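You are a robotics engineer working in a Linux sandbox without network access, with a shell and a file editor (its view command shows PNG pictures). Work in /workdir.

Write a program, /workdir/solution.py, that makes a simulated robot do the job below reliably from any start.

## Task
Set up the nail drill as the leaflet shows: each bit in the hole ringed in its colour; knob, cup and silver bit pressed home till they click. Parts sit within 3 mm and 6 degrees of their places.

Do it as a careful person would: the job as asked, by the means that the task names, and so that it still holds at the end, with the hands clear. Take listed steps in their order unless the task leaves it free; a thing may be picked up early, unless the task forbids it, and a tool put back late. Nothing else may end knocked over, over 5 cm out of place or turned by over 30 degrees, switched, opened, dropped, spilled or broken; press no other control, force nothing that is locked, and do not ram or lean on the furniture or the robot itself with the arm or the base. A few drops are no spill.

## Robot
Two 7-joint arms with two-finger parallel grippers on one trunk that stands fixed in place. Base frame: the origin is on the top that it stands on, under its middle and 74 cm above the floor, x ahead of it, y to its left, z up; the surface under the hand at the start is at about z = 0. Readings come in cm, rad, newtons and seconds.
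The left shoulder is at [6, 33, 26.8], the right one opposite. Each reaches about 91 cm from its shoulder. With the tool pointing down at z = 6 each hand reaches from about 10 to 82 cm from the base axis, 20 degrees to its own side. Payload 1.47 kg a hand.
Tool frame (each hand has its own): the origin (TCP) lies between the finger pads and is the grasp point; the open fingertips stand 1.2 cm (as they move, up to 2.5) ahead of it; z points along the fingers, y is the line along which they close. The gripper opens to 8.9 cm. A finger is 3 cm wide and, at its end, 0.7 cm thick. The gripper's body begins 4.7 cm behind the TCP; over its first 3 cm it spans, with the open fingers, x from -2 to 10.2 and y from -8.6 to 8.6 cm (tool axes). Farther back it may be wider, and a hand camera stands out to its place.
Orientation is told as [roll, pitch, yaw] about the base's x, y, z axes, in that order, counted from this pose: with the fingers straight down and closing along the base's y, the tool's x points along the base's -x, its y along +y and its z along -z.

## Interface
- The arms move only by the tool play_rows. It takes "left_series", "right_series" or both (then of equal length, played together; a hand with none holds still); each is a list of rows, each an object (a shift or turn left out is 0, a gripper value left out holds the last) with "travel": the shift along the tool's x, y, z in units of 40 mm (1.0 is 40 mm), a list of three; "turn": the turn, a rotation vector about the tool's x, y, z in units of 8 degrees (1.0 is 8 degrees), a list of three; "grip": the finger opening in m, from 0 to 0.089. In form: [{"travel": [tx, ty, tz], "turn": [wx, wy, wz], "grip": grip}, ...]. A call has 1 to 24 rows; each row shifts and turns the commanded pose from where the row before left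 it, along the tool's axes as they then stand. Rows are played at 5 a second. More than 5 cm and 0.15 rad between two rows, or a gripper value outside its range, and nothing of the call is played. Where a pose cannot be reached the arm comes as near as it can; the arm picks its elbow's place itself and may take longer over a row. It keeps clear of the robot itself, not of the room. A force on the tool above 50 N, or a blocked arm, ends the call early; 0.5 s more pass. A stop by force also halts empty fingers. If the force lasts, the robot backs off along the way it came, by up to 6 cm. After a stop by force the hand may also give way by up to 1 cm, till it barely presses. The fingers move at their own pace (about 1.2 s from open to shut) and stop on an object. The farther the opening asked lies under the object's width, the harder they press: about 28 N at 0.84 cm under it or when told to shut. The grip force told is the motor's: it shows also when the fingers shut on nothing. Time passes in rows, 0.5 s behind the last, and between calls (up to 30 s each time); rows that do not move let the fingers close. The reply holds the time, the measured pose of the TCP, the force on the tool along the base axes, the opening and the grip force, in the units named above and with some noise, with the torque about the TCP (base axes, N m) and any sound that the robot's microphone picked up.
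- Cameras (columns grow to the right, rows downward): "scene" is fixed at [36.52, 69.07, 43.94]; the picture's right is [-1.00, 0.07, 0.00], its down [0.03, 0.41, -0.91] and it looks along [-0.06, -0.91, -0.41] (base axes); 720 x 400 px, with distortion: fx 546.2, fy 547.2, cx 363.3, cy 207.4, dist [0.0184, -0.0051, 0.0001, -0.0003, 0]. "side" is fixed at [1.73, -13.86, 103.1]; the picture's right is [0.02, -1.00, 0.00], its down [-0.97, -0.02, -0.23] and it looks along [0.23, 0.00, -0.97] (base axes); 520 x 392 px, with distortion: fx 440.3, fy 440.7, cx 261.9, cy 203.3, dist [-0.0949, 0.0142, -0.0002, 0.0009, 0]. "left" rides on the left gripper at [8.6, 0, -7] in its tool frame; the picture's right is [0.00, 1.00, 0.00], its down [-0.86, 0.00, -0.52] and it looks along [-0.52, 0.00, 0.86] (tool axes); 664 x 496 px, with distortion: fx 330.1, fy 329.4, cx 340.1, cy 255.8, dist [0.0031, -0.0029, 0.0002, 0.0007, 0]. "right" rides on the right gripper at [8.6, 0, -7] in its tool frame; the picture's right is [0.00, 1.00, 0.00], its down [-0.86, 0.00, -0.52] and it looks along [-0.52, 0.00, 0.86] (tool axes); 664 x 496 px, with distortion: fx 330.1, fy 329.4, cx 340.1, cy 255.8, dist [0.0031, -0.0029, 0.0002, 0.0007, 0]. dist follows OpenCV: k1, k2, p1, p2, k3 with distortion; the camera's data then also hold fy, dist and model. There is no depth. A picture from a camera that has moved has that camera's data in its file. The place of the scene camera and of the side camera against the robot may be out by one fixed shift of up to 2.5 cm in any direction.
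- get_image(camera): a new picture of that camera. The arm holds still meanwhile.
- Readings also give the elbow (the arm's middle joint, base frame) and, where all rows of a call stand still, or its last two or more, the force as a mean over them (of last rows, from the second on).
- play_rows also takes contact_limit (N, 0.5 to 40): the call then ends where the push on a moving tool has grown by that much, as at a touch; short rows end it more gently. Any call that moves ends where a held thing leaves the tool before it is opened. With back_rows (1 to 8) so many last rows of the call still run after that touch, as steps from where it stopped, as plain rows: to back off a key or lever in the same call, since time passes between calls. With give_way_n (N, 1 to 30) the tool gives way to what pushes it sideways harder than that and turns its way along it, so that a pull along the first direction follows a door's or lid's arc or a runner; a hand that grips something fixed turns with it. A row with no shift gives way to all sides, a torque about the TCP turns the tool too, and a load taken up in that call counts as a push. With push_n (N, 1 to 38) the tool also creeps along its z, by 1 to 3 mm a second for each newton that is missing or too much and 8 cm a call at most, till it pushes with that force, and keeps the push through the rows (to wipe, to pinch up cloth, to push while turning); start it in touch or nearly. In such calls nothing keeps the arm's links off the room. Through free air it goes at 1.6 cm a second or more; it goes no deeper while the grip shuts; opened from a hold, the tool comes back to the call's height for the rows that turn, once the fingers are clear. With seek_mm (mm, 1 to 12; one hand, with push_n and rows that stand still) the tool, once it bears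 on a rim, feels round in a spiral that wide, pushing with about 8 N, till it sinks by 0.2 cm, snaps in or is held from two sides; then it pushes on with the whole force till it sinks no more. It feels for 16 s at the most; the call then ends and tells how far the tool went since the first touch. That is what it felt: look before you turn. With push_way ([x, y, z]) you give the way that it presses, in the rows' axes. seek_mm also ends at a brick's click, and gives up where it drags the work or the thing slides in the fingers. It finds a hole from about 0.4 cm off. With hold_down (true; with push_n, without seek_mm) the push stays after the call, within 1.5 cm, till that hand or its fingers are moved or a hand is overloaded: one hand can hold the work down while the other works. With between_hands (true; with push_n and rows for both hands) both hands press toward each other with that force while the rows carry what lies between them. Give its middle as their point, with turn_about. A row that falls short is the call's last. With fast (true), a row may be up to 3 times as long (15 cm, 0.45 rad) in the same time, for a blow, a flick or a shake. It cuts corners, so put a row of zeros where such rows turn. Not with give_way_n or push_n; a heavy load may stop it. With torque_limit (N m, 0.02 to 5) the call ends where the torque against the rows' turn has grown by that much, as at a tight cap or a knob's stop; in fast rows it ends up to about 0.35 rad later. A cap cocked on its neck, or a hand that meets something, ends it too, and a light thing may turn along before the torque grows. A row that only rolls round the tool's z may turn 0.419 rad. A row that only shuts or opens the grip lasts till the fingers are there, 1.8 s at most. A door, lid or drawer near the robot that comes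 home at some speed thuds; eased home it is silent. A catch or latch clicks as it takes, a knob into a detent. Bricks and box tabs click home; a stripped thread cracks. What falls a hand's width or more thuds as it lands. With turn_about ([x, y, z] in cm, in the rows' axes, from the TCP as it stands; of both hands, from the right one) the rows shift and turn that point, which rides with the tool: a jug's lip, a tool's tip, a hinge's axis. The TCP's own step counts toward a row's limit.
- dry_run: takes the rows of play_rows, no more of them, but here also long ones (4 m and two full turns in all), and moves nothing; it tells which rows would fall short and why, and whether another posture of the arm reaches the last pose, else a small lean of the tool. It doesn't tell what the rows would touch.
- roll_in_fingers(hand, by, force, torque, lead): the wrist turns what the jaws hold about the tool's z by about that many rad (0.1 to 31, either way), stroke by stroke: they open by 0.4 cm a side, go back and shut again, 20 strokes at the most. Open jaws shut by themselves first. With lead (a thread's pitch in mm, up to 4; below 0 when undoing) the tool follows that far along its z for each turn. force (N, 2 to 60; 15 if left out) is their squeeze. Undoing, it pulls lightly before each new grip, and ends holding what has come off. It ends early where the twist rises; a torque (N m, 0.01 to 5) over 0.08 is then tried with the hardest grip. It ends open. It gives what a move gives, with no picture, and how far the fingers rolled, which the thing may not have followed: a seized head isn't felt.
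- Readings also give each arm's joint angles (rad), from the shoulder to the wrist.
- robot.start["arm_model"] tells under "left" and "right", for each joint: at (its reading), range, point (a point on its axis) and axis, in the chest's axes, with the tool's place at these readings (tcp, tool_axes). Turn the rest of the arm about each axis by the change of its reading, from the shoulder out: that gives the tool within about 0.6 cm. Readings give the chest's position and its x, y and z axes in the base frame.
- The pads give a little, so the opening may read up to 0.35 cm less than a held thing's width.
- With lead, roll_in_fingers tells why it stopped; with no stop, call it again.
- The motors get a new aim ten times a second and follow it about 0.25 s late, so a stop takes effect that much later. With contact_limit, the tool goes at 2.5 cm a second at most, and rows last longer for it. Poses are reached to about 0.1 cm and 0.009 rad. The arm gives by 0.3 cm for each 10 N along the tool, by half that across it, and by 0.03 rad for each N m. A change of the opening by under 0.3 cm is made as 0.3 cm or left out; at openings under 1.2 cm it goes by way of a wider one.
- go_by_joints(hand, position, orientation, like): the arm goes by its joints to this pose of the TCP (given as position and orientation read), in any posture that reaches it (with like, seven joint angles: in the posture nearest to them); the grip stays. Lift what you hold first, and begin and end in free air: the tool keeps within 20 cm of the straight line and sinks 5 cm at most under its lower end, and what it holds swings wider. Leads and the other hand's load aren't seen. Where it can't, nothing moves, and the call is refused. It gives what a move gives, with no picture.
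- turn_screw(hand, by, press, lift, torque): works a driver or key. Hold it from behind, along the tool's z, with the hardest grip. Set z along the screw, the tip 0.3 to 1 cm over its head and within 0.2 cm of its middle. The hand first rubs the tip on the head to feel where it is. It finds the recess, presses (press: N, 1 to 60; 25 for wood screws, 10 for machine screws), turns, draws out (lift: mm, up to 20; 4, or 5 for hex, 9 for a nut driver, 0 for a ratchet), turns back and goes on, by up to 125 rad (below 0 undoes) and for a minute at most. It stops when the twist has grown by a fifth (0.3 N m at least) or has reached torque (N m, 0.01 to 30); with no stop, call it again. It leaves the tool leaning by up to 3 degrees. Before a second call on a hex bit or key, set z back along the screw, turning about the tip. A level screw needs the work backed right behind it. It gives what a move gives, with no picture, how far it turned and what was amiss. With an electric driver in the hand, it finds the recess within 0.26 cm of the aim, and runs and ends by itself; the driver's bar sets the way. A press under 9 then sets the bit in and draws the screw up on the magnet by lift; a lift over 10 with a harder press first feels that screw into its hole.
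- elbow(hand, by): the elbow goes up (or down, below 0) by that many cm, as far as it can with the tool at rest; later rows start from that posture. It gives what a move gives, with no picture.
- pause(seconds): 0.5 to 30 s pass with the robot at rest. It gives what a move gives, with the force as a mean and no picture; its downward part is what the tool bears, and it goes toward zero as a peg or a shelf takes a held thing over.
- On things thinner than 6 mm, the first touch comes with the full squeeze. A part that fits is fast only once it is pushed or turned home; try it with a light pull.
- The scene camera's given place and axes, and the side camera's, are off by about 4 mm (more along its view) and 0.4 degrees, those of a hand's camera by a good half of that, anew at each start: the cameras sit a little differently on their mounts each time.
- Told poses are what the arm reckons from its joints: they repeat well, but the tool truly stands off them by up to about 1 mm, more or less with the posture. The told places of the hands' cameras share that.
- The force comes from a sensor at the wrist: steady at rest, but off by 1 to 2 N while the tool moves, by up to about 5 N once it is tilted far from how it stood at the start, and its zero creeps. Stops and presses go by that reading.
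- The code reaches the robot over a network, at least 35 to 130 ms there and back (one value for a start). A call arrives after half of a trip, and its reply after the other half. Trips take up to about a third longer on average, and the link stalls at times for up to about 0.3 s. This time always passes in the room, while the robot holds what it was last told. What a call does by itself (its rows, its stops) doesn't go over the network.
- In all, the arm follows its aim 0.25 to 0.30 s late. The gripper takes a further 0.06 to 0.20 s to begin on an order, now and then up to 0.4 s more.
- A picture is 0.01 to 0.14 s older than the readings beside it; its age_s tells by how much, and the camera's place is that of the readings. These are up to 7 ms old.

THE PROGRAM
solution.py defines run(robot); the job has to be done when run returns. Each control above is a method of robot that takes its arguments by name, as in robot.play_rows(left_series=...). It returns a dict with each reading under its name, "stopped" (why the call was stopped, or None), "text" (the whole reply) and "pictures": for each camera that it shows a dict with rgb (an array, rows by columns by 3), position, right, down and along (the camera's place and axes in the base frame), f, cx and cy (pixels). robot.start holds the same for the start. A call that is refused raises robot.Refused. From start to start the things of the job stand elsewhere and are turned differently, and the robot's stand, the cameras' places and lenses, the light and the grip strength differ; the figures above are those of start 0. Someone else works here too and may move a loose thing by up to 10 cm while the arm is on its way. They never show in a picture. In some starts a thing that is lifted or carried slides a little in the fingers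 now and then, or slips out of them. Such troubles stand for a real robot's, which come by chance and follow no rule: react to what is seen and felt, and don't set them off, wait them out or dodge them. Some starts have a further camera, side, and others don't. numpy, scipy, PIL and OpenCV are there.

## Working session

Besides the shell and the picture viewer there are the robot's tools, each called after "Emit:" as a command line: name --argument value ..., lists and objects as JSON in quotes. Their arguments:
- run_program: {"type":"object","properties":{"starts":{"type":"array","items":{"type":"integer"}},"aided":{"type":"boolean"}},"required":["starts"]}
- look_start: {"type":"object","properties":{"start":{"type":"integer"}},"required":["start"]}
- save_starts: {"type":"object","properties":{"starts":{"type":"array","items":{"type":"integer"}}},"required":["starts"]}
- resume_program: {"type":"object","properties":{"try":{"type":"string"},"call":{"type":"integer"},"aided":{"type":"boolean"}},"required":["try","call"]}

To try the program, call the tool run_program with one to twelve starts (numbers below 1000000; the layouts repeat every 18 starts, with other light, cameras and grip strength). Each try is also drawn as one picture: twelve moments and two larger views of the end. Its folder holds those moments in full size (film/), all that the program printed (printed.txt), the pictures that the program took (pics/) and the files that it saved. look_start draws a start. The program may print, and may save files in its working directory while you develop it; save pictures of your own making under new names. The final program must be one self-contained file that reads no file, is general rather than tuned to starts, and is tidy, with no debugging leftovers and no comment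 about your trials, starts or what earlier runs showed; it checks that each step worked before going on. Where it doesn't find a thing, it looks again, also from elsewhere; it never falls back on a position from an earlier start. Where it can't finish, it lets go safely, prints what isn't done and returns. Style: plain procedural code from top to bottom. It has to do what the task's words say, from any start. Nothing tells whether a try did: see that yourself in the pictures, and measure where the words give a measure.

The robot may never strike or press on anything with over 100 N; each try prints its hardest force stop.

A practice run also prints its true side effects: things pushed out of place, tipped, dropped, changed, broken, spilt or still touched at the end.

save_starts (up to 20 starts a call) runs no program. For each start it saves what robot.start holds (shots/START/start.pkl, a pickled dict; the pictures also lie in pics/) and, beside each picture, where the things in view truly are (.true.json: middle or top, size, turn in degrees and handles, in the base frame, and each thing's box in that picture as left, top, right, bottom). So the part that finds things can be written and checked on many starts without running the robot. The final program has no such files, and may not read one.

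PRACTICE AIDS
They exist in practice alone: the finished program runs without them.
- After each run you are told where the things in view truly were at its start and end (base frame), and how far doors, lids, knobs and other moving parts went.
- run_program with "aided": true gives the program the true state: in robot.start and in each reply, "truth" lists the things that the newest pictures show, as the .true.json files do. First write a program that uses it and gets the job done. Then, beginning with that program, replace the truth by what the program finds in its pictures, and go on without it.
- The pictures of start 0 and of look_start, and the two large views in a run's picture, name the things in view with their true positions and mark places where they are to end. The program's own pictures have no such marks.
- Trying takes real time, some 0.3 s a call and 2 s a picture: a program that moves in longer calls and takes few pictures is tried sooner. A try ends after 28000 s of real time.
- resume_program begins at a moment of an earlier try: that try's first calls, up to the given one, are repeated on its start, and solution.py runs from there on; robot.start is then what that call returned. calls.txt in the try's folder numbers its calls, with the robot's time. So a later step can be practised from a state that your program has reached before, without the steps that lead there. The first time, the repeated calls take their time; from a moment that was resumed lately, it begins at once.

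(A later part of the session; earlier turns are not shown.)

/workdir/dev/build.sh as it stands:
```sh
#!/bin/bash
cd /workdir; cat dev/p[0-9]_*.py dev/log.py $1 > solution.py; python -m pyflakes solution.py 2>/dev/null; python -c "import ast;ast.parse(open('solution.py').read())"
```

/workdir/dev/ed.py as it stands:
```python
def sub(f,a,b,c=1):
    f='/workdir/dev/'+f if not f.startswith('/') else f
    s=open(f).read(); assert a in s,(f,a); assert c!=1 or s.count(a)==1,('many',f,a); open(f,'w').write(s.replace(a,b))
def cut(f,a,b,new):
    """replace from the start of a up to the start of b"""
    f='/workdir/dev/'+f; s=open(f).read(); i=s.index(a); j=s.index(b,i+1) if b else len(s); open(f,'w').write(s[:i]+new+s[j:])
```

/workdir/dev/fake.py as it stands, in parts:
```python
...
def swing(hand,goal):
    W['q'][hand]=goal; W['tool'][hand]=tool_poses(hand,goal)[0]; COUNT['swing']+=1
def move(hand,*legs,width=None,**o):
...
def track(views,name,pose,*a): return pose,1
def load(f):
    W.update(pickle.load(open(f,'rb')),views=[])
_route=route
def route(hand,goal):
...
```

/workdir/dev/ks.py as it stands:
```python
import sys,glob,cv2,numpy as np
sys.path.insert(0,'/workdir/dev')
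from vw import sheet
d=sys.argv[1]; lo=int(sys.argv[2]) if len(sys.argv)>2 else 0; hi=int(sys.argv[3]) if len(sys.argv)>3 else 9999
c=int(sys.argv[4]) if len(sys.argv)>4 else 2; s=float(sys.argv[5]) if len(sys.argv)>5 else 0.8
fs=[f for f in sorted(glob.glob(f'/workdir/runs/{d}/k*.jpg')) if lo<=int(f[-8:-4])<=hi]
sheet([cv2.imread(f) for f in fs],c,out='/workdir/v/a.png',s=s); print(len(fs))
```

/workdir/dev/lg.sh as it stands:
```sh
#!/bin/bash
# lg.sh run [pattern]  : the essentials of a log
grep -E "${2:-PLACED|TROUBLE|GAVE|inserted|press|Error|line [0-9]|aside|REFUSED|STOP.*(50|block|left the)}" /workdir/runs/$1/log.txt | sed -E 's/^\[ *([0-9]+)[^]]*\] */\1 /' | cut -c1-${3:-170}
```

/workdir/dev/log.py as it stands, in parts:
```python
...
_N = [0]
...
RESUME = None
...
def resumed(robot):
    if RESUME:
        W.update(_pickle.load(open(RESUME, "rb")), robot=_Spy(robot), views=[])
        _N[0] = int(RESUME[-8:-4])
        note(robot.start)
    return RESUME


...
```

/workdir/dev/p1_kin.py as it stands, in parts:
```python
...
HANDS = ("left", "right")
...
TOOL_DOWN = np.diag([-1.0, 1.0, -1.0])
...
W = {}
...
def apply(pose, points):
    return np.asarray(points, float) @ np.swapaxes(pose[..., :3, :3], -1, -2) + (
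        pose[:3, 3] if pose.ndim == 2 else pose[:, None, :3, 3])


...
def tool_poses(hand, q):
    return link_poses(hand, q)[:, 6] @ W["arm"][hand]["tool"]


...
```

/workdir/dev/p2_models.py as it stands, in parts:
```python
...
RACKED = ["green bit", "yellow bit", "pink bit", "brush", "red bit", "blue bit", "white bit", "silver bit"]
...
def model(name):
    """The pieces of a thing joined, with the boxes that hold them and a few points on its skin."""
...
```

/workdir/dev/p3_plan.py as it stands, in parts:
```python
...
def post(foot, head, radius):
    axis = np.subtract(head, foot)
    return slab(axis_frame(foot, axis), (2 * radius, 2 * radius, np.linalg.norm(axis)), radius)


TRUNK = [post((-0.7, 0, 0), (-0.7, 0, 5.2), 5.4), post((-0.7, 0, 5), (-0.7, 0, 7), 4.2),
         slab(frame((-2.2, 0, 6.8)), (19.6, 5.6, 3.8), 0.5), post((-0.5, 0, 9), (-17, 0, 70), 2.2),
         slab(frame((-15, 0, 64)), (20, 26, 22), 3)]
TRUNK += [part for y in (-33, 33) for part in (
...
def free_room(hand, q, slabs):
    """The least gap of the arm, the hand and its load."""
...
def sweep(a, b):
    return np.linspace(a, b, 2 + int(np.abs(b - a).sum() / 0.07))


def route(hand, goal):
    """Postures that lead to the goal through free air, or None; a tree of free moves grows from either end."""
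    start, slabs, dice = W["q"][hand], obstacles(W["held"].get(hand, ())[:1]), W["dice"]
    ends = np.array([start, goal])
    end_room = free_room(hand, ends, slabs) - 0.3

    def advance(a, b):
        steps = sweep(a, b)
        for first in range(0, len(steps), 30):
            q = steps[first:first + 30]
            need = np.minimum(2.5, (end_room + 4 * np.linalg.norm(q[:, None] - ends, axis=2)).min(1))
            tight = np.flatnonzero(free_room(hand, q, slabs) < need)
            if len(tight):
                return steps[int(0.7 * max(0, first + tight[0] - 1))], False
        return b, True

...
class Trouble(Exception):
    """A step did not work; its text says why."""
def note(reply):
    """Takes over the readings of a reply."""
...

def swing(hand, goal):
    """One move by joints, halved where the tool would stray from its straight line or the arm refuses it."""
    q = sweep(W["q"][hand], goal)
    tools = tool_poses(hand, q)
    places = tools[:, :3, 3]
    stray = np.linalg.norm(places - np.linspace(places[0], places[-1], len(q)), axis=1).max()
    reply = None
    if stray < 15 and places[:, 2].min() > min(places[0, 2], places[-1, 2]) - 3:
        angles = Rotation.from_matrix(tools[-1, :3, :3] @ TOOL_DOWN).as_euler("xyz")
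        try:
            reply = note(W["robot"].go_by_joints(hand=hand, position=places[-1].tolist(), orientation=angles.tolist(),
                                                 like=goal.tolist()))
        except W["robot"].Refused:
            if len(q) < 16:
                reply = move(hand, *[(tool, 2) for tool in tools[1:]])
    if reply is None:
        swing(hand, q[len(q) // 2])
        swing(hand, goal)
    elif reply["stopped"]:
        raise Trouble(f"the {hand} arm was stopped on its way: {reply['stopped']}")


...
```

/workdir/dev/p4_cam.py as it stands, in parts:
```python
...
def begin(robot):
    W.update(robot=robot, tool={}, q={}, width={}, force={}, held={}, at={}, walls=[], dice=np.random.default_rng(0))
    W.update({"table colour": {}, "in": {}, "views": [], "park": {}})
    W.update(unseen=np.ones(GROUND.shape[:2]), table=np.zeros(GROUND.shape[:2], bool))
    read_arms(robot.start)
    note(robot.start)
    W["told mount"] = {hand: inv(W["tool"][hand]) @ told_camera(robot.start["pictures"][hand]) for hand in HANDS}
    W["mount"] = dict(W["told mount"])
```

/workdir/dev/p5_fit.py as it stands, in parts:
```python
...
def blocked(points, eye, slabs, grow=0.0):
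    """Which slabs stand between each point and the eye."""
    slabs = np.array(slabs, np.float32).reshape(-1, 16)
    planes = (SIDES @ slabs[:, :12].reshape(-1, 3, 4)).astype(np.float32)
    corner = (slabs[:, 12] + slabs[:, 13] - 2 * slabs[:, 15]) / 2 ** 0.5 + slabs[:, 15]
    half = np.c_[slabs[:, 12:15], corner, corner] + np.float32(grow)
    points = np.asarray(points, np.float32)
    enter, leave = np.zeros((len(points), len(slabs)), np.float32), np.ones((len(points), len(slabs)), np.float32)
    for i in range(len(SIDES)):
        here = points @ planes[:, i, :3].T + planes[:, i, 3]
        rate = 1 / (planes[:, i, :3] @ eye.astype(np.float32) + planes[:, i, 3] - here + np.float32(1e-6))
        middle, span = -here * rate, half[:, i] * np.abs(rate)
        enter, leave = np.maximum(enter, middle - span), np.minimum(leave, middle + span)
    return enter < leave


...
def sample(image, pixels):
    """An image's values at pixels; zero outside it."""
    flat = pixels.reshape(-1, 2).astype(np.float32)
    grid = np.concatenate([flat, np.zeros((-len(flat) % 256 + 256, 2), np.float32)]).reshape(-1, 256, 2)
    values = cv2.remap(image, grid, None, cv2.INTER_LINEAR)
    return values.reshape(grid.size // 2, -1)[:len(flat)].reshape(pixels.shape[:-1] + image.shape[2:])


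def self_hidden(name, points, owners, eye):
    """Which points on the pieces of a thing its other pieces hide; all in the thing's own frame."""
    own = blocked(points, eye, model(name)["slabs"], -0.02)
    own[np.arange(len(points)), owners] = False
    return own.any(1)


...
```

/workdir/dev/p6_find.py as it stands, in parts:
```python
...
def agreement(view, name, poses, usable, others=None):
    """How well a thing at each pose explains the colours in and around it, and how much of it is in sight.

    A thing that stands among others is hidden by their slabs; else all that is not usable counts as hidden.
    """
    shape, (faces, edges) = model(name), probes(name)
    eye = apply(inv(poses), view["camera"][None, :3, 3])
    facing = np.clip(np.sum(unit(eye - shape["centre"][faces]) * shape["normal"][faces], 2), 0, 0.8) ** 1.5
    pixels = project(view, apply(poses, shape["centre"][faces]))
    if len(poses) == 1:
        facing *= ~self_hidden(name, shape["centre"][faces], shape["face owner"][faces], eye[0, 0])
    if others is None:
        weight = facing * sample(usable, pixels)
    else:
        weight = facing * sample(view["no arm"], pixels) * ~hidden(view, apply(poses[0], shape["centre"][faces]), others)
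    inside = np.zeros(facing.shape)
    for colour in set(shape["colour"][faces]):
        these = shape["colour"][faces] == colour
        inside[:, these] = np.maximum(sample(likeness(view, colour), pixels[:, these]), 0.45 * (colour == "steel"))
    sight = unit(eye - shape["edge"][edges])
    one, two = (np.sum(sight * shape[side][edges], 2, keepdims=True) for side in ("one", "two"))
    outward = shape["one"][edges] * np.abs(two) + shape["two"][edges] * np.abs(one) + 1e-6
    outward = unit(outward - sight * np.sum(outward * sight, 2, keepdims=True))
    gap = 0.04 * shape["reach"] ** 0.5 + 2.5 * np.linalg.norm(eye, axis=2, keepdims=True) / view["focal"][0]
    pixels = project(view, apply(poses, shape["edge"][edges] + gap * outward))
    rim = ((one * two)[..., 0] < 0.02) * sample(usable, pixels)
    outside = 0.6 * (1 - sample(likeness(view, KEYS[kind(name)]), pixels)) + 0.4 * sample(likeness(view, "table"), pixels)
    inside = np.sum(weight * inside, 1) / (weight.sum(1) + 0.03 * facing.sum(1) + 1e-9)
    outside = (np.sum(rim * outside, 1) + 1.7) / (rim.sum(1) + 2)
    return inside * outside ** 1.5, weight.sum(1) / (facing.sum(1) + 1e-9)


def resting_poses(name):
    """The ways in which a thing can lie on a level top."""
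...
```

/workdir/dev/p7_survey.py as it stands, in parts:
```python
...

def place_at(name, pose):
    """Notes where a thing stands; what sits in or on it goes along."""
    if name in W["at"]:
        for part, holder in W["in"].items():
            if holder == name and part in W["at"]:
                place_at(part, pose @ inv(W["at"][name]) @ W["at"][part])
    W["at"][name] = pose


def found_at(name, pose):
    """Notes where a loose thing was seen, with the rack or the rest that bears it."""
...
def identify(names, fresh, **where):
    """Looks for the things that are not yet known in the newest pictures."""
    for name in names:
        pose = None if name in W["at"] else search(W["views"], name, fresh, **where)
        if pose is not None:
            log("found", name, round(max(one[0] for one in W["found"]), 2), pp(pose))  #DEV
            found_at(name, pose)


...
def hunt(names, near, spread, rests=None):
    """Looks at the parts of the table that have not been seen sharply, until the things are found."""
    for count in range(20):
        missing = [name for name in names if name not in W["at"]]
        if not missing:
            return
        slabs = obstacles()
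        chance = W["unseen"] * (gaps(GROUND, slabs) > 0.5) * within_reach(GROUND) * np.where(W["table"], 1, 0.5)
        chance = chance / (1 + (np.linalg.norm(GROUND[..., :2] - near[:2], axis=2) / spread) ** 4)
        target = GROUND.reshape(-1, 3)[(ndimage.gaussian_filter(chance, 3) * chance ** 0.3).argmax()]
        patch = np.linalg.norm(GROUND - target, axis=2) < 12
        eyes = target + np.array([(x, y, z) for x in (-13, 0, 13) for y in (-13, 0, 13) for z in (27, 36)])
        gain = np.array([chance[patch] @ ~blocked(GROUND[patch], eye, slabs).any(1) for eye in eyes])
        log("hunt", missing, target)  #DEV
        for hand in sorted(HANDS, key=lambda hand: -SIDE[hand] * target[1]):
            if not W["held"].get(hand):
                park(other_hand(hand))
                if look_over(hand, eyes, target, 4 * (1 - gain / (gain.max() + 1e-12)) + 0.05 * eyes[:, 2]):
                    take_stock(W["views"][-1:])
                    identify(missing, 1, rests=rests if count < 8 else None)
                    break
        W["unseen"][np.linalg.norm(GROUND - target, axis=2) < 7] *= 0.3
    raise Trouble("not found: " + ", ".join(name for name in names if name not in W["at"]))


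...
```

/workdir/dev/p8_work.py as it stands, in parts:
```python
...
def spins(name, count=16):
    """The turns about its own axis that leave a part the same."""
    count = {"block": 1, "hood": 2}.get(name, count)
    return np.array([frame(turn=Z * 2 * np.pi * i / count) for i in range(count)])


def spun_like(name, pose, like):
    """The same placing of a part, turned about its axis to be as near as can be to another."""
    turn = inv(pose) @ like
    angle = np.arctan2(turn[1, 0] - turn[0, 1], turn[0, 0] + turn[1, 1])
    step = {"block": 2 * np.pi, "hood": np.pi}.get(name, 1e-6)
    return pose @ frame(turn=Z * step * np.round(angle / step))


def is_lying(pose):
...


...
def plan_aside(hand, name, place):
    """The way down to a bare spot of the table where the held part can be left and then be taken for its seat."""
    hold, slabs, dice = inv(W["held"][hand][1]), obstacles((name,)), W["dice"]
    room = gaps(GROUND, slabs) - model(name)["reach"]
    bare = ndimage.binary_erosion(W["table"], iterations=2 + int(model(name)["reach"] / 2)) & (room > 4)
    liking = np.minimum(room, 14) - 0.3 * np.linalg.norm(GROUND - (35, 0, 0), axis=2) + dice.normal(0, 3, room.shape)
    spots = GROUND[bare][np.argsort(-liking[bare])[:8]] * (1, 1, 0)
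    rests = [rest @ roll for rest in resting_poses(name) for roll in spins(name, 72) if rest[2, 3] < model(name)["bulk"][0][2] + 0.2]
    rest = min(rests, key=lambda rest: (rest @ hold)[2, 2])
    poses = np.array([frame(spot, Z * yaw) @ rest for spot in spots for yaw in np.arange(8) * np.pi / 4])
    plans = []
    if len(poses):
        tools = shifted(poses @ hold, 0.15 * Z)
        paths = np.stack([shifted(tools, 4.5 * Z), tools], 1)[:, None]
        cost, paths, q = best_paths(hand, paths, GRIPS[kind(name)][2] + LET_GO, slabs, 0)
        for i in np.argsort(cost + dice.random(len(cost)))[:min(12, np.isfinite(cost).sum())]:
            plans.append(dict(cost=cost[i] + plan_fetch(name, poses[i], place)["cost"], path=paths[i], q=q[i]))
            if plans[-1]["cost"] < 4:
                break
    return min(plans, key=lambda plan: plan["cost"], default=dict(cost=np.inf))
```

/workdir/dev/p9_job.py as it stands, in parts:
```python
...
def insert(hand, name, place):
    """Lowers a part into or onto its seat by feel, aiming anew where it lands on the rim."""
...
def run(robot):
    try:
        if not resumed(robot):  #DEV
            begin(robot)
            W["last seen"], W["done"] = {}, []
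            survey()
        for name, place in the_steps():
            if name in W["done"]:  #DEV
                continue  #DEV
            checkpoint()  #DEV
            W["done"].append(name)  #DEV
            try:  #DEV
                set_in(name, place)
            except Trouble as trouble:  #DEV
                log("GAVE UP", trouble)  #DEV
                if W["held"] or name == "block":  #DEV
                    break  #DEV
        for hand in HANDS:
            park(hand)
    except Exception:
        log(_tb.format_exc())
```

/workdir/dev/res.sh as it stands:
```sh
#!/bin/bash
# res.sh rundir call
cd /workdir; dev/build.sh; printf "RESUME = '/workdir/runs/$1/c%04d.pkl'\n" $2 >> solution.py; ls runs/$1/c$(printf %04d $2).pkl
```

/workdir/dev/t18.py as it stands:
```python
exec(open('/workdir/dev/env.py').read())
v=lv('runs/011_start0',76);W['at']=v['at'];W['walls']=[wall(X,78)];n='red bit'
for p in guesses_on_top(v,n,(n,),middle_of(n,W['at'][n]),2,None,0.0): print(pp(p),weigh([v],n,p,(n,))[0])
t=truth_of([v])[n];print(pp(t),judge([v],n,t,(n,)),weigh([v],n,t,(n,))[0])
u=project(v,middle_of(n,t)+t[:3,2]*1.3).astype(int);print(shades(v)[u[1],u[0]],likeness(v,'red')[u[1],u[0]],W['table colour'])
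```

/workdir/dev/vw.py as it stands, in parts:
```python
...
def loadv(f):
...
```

```bash
cd /workdir && grep -m1 "would mee" runs/013_start0/log.txt | cut -c100-400; python - <<'E'
import sys; sys.path.insert(0,'/workdir/dev')
from ed import *
cut('p3_plan.py','def swing(',None,'''def swing(hand, goal, halvings=3):
    """One move by joints, halved where the tool would stray from its straight line or the arm refuses it."""
    q = sweep(W["q"][hand], goal)
    tools = tool_poses(hand, q)
    places = tools[:, :3, 3]
    stray = np.linalg.norm(places - np.linspace(places[0], places[-1], len(q)), axis=1).max()
    if not halvings or stray < 15 and places[:, 2].min() > min(places[0, 2], places[-1, 2]) - 3:
        angles = Rotation.from_matrix(tools[-1, :3, :3] @ TOOL_DOWN).as_euler("xyz")
        try:
            reply = note(W["robot"].go_by_joints(hand=hand, position=places[-1].tolist(), orientation=angles.tolist(),
                                                 like=goal.tolist()))
            if reply["stopped"]:
                raise Trouble(f"the {hand} arm was stopped on its way: {reply['stopped']}")
            return True
        except W["robot"].Refused:
            if not halvings:
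                W["refused"][hand].append(goal)
                return False
    return swing(hand, q[len(q) // 2], halvings - 1) and swing(hand, goal, halvings - 1)


def travel(hand, goal):
    """Brings an arm through free air to a posture."""
    there = np.abs(tool_poses(hand, goal)[0] - W["tool"][hand])
    if np.abs(goal - W["q"][hand]).max() < 0.15 and there[:3, 3].max() < 0.25 and there[:3, :3].max() < 0.02:
        return
    for _ in range(4):
        way = route(hand, goal)
        if way is None:
            break
        if all(swing(hand, q) for q in way):
            return
    raise Trouble(f"the {hand} arm has no free way")
''')
sub('p3_plan.py','''            tight = np.flatnonzero(free_room(hand, q, slabs) < need)
''','''            shunned = (np.linalg.norm(q[:, None] - refused, axis=2) < berth).any(1)
            tight = np.flatnonzero((free_room(hand, q, slabs) < need) | shunned)
''')
sub('p3_plan.py','''    end_room = free_room(hand, ends, slabs) - 0.3
''','''    end_room = free_room(hand, ends, slabs) - 0.3
    refused = np.reshape(W["refused"][hand], (-1, 7))
    berth = np.minimum(0.6, 0.9 * np.linalg.norm(ends[:, None] - refused, axis=2).min(0))
''')
sub('p4_cam.py','"views": [], "park": {}})','"views": [], "park": {}, "refused": {hand: [] for hand in HANDS}})')
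sub('log.py','''        _N[0] = int(RESUME[-8:-4])
''','''        _N[0] = int(RESUME[-8:-4])
        W.setdefault("refused", {h: [] for h in HANDS})
''')
sub('fake.py',"COUNT['swing']+=1","COUNT['swing']+=1; return True")
sub('fake.py',"def load(f):\n","def load(f):\n    W['refused']={h:[] for h in HANDS}\n")
sub('p3_plan.py','post((-0.5, 0, 9), (-17, 0, 70), 2.2)','post((-0.5, 0, 9), (-17, 0, 70), 2.2),\n         post((-6.2, 0, 30), (-17, 0, 70), 5)')
sub('p7_survey.py','''    place_at(name, pose)
    W["in"].pop(name, None)
    if name in RACKED''','''    place_at(name, spun_like(name, pose, W["at"].get(name, pose)))
    W["in"].pop(name, None)
    if name in RACKED''')
sub('p7_survey.py','''            if pose is not None:
                place_at("rack", pose)''','''            if pose is not None:
                found_at("rack", pose)''')
sub('p8_work.py','step = {"block": 2 * np.pi, "hood": np.pi}.get(name, 1e-6)','step = {"base": 2 * np.pi, "block": 2 * np.pi, "hood": np.pi, "rack": np.pi}.get(name, 1e-6)')
# per-point eyes
sub('p5_fit.py','''        rate = 1 / (planes[:, i, :3] @ eye.astype(np.float32) + planes''','''        rate = 1 / (eye.astype(np.float32) @ planes[:, i, :3].T + planes''')
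sub('p6_find.py','''    if len(poses) == 1:
        facing *= ~self_hidden(name, shape["centre"][faces], shape["face owner"][faces], eye[0, 0])
''','''    shown = [True, True]
    for i, (points, owners) in enumerate(((shape["centre"][faces], shape["face owner"][faces]),
                                          (shape["edge"][edges], shape["edge owner"][edges]))):
        if len(poses) == 1 or name in RACKED:
            shown[i] = ~self_hidden(name, np.tile(points, (len(poses), 1)), np.tile(owners, len(poses)),
                                    np.repeat(eye[:, 0], len(points), 0)).reshape(len(poses), -1)
    facing *= shown[0]
''')
sub('p6_find.py','rim = ((one * two)[..., 0] < 0.02) * sample(usable, pixels)','rim = ((one * two)[..., 0] < 0.02) * shown[1] * sample(usable, pixels)')
sub('p8_work.py','''    rests = [rest @ roll for rest in resting_poses(name) for roll in spins(name, 72) if rest[2, 3] < model(name)["bulk"][0][2] + 0.2]
    rest = min(rests, key=lambda rest: (rest @ hold)[2, 2])
''','''    rests = {is_lying(rest): rest for rest in resting_poses(name)[::-1] if apply(rest, model(name)["edge"])[:, 2].min() < 0.1}
    rest = min((rest @ roll for rest in rests.values() for roll in spins(name, 72)), key=lambda rest: (rest @ hold)[2, 2])
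''')
E
python dev/t18.py; dev/res.sh 013_start0 121
```

```text
["left hand out of reach, approached as far as the arm can: row 2 (row 2: the arm would meet the robot's body; short by 0.5 cm and 0.017 rad)"]
[47.29 39.24  0.6 ] z[-0.711 -0.703  0.   ] yaw-45.3 0.766705156222969
[43.26 39.56  0.17] z[ 0.552 -0.819  0.156] yaw34.0 0.2950205129079839
[47.33 39.19  0.6 ] z[-0.719 -0.695  0.   ] yaw-46.0 (array([0.783]), array([15.71])) 0.7663334388581861
[-0.179  0.658  0.449] 0.98965037 {'left': array([4.661, 4.274, 3.824], dtype=float32)}
runs/013_start0/c0121.pkl
```

```bash
cd /workdir && sed -n '1,3p;119,123p;424,430p' runs/013_start0/calls.txt; tail -2 runs/013_start0/calls.txt; grep checkpoint runs/013_start0/log.txt | head -4; sed -i 's/if W\["held"\] or name == "block":  #DEV/if W["held"] or name == "block" or name not in W["at"]:  #DEV/; s/def set_in(name, place):\n//' dev/p9_job.py; sed -i 's/for count in range(20):/for count in range(10):/' dev/p7_survey.py; dev/res.sh 013_start0 121
```

```text
1 1.3 s play_rows
2 1.3 s get_image
3 2.8 s play_rows
119 210.8 s play_rows
120 210.8 s get_image
121 210.9 s get_image
122 214.5 s go_by_joints
123 215.6 s play_rows
424 767.5 s go_by_joints
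425 771.7 s go_by_joints
426 773.0 s go_by_joints
427 774.0 s play_rows
428 774.9 s play_rows
429 775.9 s play_rows
430 776.7 s play_rows
1400 1652.4 s play_rows
1401 1653.3 s play_rows
[  60  105.3    98 cpu   1] checkpoint
[  94  169.2   190 cpu   9] checkpoint
[ 121  210.8   246 cpu  15] checkpoint
[ 314  573.6   793 cpu  71] checkpoint
runs/013_start0/c0121.pkl
```

Emit:
resume_program --try "013_start0" --call 121 --aided true

```text
start 0: the program ran to its end; ended at 867 s after 400 calls; force stops 0; side effects: drill silver is still touched; picture: runs/014_start0/film.png
truly, at the start (base frame, cm): bit block middle [19.1, 13.6, 1.7], turned -96.0 degrees; green bullet bit middle [36.4, 12.8, 3.0], turned 91.0 degrees; yellow barrel bit middle [36.2, 22.4, 2.8], turned 91.0 degrees; pink cone bit middle [36.5, 6.4, 2.8], turned 91.0 degrees; blue ball bit middle [6.2, -7.1, 0.4], turned 63.0 degrees; white flame bit middle [36.4, 9.6, 2.8], turned 91.0 degrees; red drum bit middle [62.1, 4.4, 0.6], turned -24.0 degrees; wire brush middle [36.5, 3.3, 3.7], turned 91.0 degrees; orange sanding sleeve middle [39.8, -20.1, 1.0], turned 155.0 degrees; orange sanding sleeve middle [19.6, -16.3, 1.0], turned 48.0 degrees; purple sanding sleeve middle [15.2, -20.1, 1.0], turned 161.0 degrees; purple sanding sleeve middle [22.6, -47.7, 1.0], turned 38.0 degrees; clear hood middle [46.0, 12.8, 2.8], turned -81.0 degrees; drill handpiece middle [38.2, -36.1, 1.8], turned -21.0 degrees; speed knob middle [17.9, -52.0, 0.9], turned 120.0 degrees; charging cup middle [14.1, -8.6, 1.8], turned -48.0 degrees
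truly, at the end (base frame, cm): bit block middle [32.5, -11.1, 6.1], turned -90.0 degrees; green bullet bit middle [34.1, -5.4, 7.3], turned 134.0 degrees; yellow barrel bit middle [33.4, -7.6, 6.9], turned 29.0 degrees; pink cone bit middle [33.9, -11.2, 7.1], turned 157.0 degrees; blue ball bit middle [31.1, -5.4, 6.8], turned 90.0 degrees; white flame bit middle [30.9, -8.1, 7.1], turned 19.0 degrees; red drum bit middle [31.0, -11.1, 6.8], turned 15.0 degrees; wire brush middle [26.5, -5.0, 6.3], turned 68.0 degrees; orange sanding sleeve middle [34.0, -17.0, 7.4], turned -124.0 degrees; orange sanding sleeve middle [34.0, -14.1, 7.4], turned 146.0 degrees; purple sanding sleeve middle [31.0, -14.0, 7.4], turned 59.0 degrees; purple sanding sleeve middle [31.0, -16.9, 7.4], turned -3.0 degrees; clear hood middle [32.5, -11.1, 7.8], turned -90.0 degrees; drill handpiece middle [38.0, -36.0, 1.8], turned -23.0 degrees; speed knob middle [26.7, -23.5, 5.9], turned 179.0 degrees; charging cup middle [32.9, -23.5, 6.4], turned -77.0 degrees
the cup has to be taken anew
the fingers did not close on the handpiece
the fingers did not close on the handpiece
the fingers did not close on the handpiece
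the fingers did not close on the handpiece
there is no room to lay the silver bit down
there is no room to lay the silver bit down
there is no room to lay the silver bit down
there is no room to lay the silver bit down
```

```bash
cd /workdir && dev/lg.sh 014_start0 "PLACED|TROUBLE|GAVE|inserted|sought|Error|aside|press" 330 | sed 's/yaw[-0-9.]*//'
```

```text
139 inserted to -0.15 short 0.0 of 1.5 [ 0.03  0.01 -0.15] z[ 0. -0.  1.] 
143 PLACED green bit 0.75 [ 0.11 -0.03 -0.07] z[0.01 0.04 1.  ] 
163 inserted to 1.32 short 0.0 of 1.5 [0.09 0.11 1.32] z[0. 0. 1.] 
164 sought to 0.28 [-0.23  0.07  0.28] z[0. 0. 1.]  ["left joints allow a turn about the tool's z of: [3.491, -3.316]", 'the left tool went since the first touch: [-0.03, 0.29, -1.02]', 'stopped in row 4 (left hand): it sank and bears again, or is held from two sides; the commanded pose is now the measured one']
168 PLACED yellow bit 0.16 [ 0.02 -0.06 -0.68] z[-0.1   0.03  0.99] 
188 inserted to -0.13 short 0.0 of 1.5 [-0.01 -0.03 -0.13] z[ 0. -0.  1.] 
192 PLACED pink bit 0.63 [ 0.13  0.01 -0.03] z[-0.03 -0.01  1.  ] 
222 inserted to 0.01 short 0.0 of 1.5 [0.04 0.   0.01] z[ 0. -0.  1.] 
226 PLACED white bit 0.69 [ 0.07  0.08 -0.04] z[-0.02 -0.07  1.  ] 
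255 inserted to 0.19 short 0.0 of 1.4 [0.08 0.01 0.19] z[-0.  0.  1.] 
259 PLACED orange sleeve 1 0.76 [ 0.11  0.03 -0.08] z[ 0. -0.  1.] 
282 inserted to 0.58 short 0.0 of 1.4 [-0.05  0.05  0.58] z[-0.01 -0.    1.  ] 
286 PLACED purple sleeve 1 0.81 [-0.05  0.05 -0.15] z[-0.01  0.01  1.  ] 
304 inserted to 0.04 short 0.0 of 1.4 [ 0.1  -0.    0.04] z[-0. -0.  1.] 
308 PLACED orange sleeve 2 0.78 [ 0.11  0.01 -0.11] z[-0. -0.  1.] 
333 inserted to 0.53 short 0.0 of 1.4 [-0.03 -0.    0.53] z[0. 0. 1.] 
337 PLACED purple sleeve 2 0.77 [-0.01  0.03 -0.18] z[-0.    0.01  1.  ] 
363 inserted to -0.12 short 0.0 of 1.2 [-0.    0.04 -0.12] z[ 0. -0.  1.] 
367 PLACED hood 0.58 [-0.09  0.08 -0.28] z[ 0.   -0.01  1.  ] 
388 inserted to 0.1 short 0.02 of 0.9 [-0.02  0.04  0.1 ] z[-0.01  0.    1.  ] 
389 press ["right joints allow a turn about the tool's z of: [2.967, -4.189]", 'heard: snap']
389 pressed to -0.22
393 PLACED knob 0.79 [-0.03  0.06 -0.02] z[-0.    0.01  1.  ] 
418 inserted to 0.22 short 0.0 of 2 [-0.03  0.02  0.22] z[-0.01  0.    1.  ] 
422 PLACED brush 0.68 [-0.01 -0.13  0.26] z[-0.01  0.02  1.  ] 
434 aside cup 2.5 [55.99 14.01  2.97] z[ 0.35 -0.35 -0.87] 
442 TROUBLE the cup has to be taken anew
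465 inserted to 0.49 short 0.0 of 1 [-0.03 -0.01  0.49] z[ 0.01 -0.    1.  ] 
466 press ["right joints allow a turn about the tool's z of: [5.934, -1.571]", 'heard: snap']
466 pressed to -0.15
470 PLACED cup 0.56 [-0.19 -0.05 -0.08] z[0.06 0.   1.  ] 
485 TROUBLE the fingers did not close on the handpiece
491 TROUBLE the fingers did not close on the handpiece
497 TROUBLE the fingers did not close on the handpiece
503 TROUBLE the fingers did not close on the handpiece
503 GAVE UP the handpiece could not be set in
511 TROUBLE there is no room to lay the silver bit down
511 TROUBLE there is no room to lay the silver bit down
511 TROUBLE there is no room to lay the silver bit down
511 TROUBLE there is no room to lay the silver bit down
511 GAVE UP the silver bit could not be set in
```

View /workdir/runs/014_start0/film.png

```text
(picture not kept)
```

```bash
cd /workdir && awk -F'[][ ]+' '$2>=155 && $2<=168 || $2>=478 && $2<=485' runs/014_start0/log.txt | grep -v "view shift" | sed -E 's/^\[ *([0-9]+)[^]]*\] */\1 /' | cut -c1-170; python dev/ks.py 014_start0 155 168 2 0.8; cp v/a.png v/b.png;  python dev/vw.py runs/014_start0 2 0.96 $(ls runs/014_start0 | grep -E "^v04[78]" | tail -2 | cut -c2-5 | sed 's/^0//');  python - <<'E'
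import cv2,numpy as np
a=cv2.imread('/workdir/v/a.png');b=cv2.imread('/workdir/v/b.png');w=max(a.shape[1],b.shape[1])
cv2.imwrite('/workdir/v/a.png',np.vstack([np.pad(i,((0,0),(0,w-i.shape[1]),(0,0))) for i in (b,a)]))
E
```

```text
155 look left [33.82 -8.29 16.21] z[-0. -0. -1.] yaw-67.4
156 look right [ 33.85 -26.22  14.2 ] z[-0.    0.96 -0.28] yaw89.9
156 track block [   0.63    0.81 2188.36] first 0.63 moved [ 0.03 -0.   -0.02] [ 0.    0.   -0.11]
156 track yellow bit [  0.42   0.82 193.11] first 0.42 moved [ 0.03  0.03 -0.08] [-0.7  -2.47 -0.  ]
156 part vs seat [-0.26 -0.13  5.92] z[0.05 0.01 1.  ] yaw-157.4
157 play l 5  [33.96, -8.32, 12.64] F [-0.4, 0.0, -0.1] w 0.99 g 27.8   
158 look left [33.95 -8.33 12.62] z[ 0.01 -0.05 -1.  ] yaw-67.3
159 look right [ 33.84 -26.24  14.21] z[ 0.    0.96 -0.28] yaw89.9
159 track block [   0.62    0.79 2128.37] first 0.62 moved [-0.02  0.02  0.08] [-0.    0.   -0.01]
159 track yellow bit [  0.47   0.9  193.42] first 0.47 moved [-0.12 -0.    0.15] [0.45 3.03 0.  ]
159 part vs seat [0.38 0.13 2.42] z[-0.05 -0.02  1.  ] yaw-157.2
160 play l 1  [33.91, -8.21, 12.52] F [-0.5, -0.2, -0.1] w 0.99 g 28.5   
161 look left [33.92 -8.25 12.51] z[-0.01  0.   -1.  ] yaw-67.4
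162 look right [ 33.84 -26.23  14.21] z[ 0.    0.96 -0.28] yaw89.9
162 track block [   0.64    0.82 2178.38] first 0.64 moved [ 0.01  0.   -0.  ] [-0. -0. -0.]
162 track yellow bit [  0.38   0.81 193.12] first 0.38 moved [ 0.13 -0.03 -0.14] [ 1.16  3.13 -0.  ]
162 part vs seat [ 0.08 -0.04  2.16] z[-0.06 -0.    1.  ] yaw-157.3
163 play l 19 {'contact_limit': 7} [34.08, -8.56, 11.68] F [-0.3, -0.8, 1.0] w 0.99 g 28.5  STOP stopped in row 13 (left hand): the force on the tool changed by as much a
163 inserted to 1.32 short 0.0 of 1.5 [0.09 0.11 1.32] z[0. 0. 1.] yaw-157.3
164 play l 4 {'push_n': 8, 'seek_mm': 3, 'push_way': [0.06395631828030929, 0.01895996047448075, 0.9977725739119282]} [34.06, -8.26, 10.64] F [-0.2, -0.5, 0.2] w 0.99 g 28
164 sought to 0.28 [-0.23  0.07  0.28] z[0. 0. 1.] yaw-155.9 ["left joints allow a turn about the tool's z of: [3.491, -3.316]", 'the left tool went since the first touch
165 play l 1  [34.05, -8.27, 10.63] F [-0.1, -0.5, 0.4] w 1.65 g 0.0   
166 play l 6  [34.06, -8.24, 15.68] F [-0.3, -0.4, 0.1] w 1.65 g 0.0   
167 look left [34.01 -8.28 15.68] z[-0.01  0.07 -1.  ] yaw-65.9
168 look right [ 33.83 -26.23  14.21] z[ 0.    0.96 -0.28] yaw89.9
168 track block [   0.64    0.82 2148.12] first 0.64 moved [ 0.01 -0.02 -0.04] [-0.    0.   -0.06]
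168 track yellow bit [  0.16   0.44 158.62] first 0.15 moved [ 0.12 -0.04 -0.69] [ 4.04  4.34 -0.02]
168 PLACED yellow bit 0.16 [ 0.02 -0.06 -0.68] z[-0.1   0.03  0.99] yaw-155.8
168 checkpoint
168 plan pink bit left 1.0 [-0.    0.    4.95] z[ 0.  0. -1.] yaw180.0
478 go_b r 0  [53.99, -44.51, 40.88] F [-1.0, -2.1, -3.4] w 4.29 g 0.0  dq0.03 q[-0.1 -0.5 -0.2  2.5 -0.8  0.1 -0.4]  
479 go_b r 0  [37.7, -37.35, 7.88] F [-0.1, -0.2, -0.3] w 4.29 g 0.2  dq0.05 q[-0.1 -0.2 -0.1  2.8  0.2  0.6  1.6]  
480 look right [ 37.65 -37.35   7.87] z[ 0.05  0.13 -0.99] yaw-111.1
480 recheck handpiece 0.41 [ 40.3  -30.65   1.79] z[-0.36 -0.93  0.  ] yaw-20.9 -> [ 40.34 -30.57   1.83] z[-0.37 -0.93  0.  ] yaw-21.6
481 play r 1  [37.71, -37.3, 6.87] F [0.0, -0.1, -0.2] w 4.29 g 0.1   
482 play r 10 {'contact_limit': 5} [37.76, -37.27, 3.34] F [-0.4, -0.4, -0.2] w 4.29 g 0.1   
482 pick landing [ 0.06 -0.02 -0.09]
483 play r 1  [37.75, -37.27, 3.34] F [0.0, 0.0, 0.0] w 3.07 g 27.5   
484 play r 1  [37.75, -37.27, 3.33] F [-0.1, -0.4, -0.4] w 3.97 g 0.1   
485 play r 4  [37.7, -37.24, 7.97] F [-0.2, -0.4, -0.7] w 3.97 g 0.1   
485 TROUBLE the fingers did not close on the handpiece
485 plan handpiece right 1.4 [-1.6   0.    7.18] z[ 0.99  0.   -0.14] yaw0.0
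4
```

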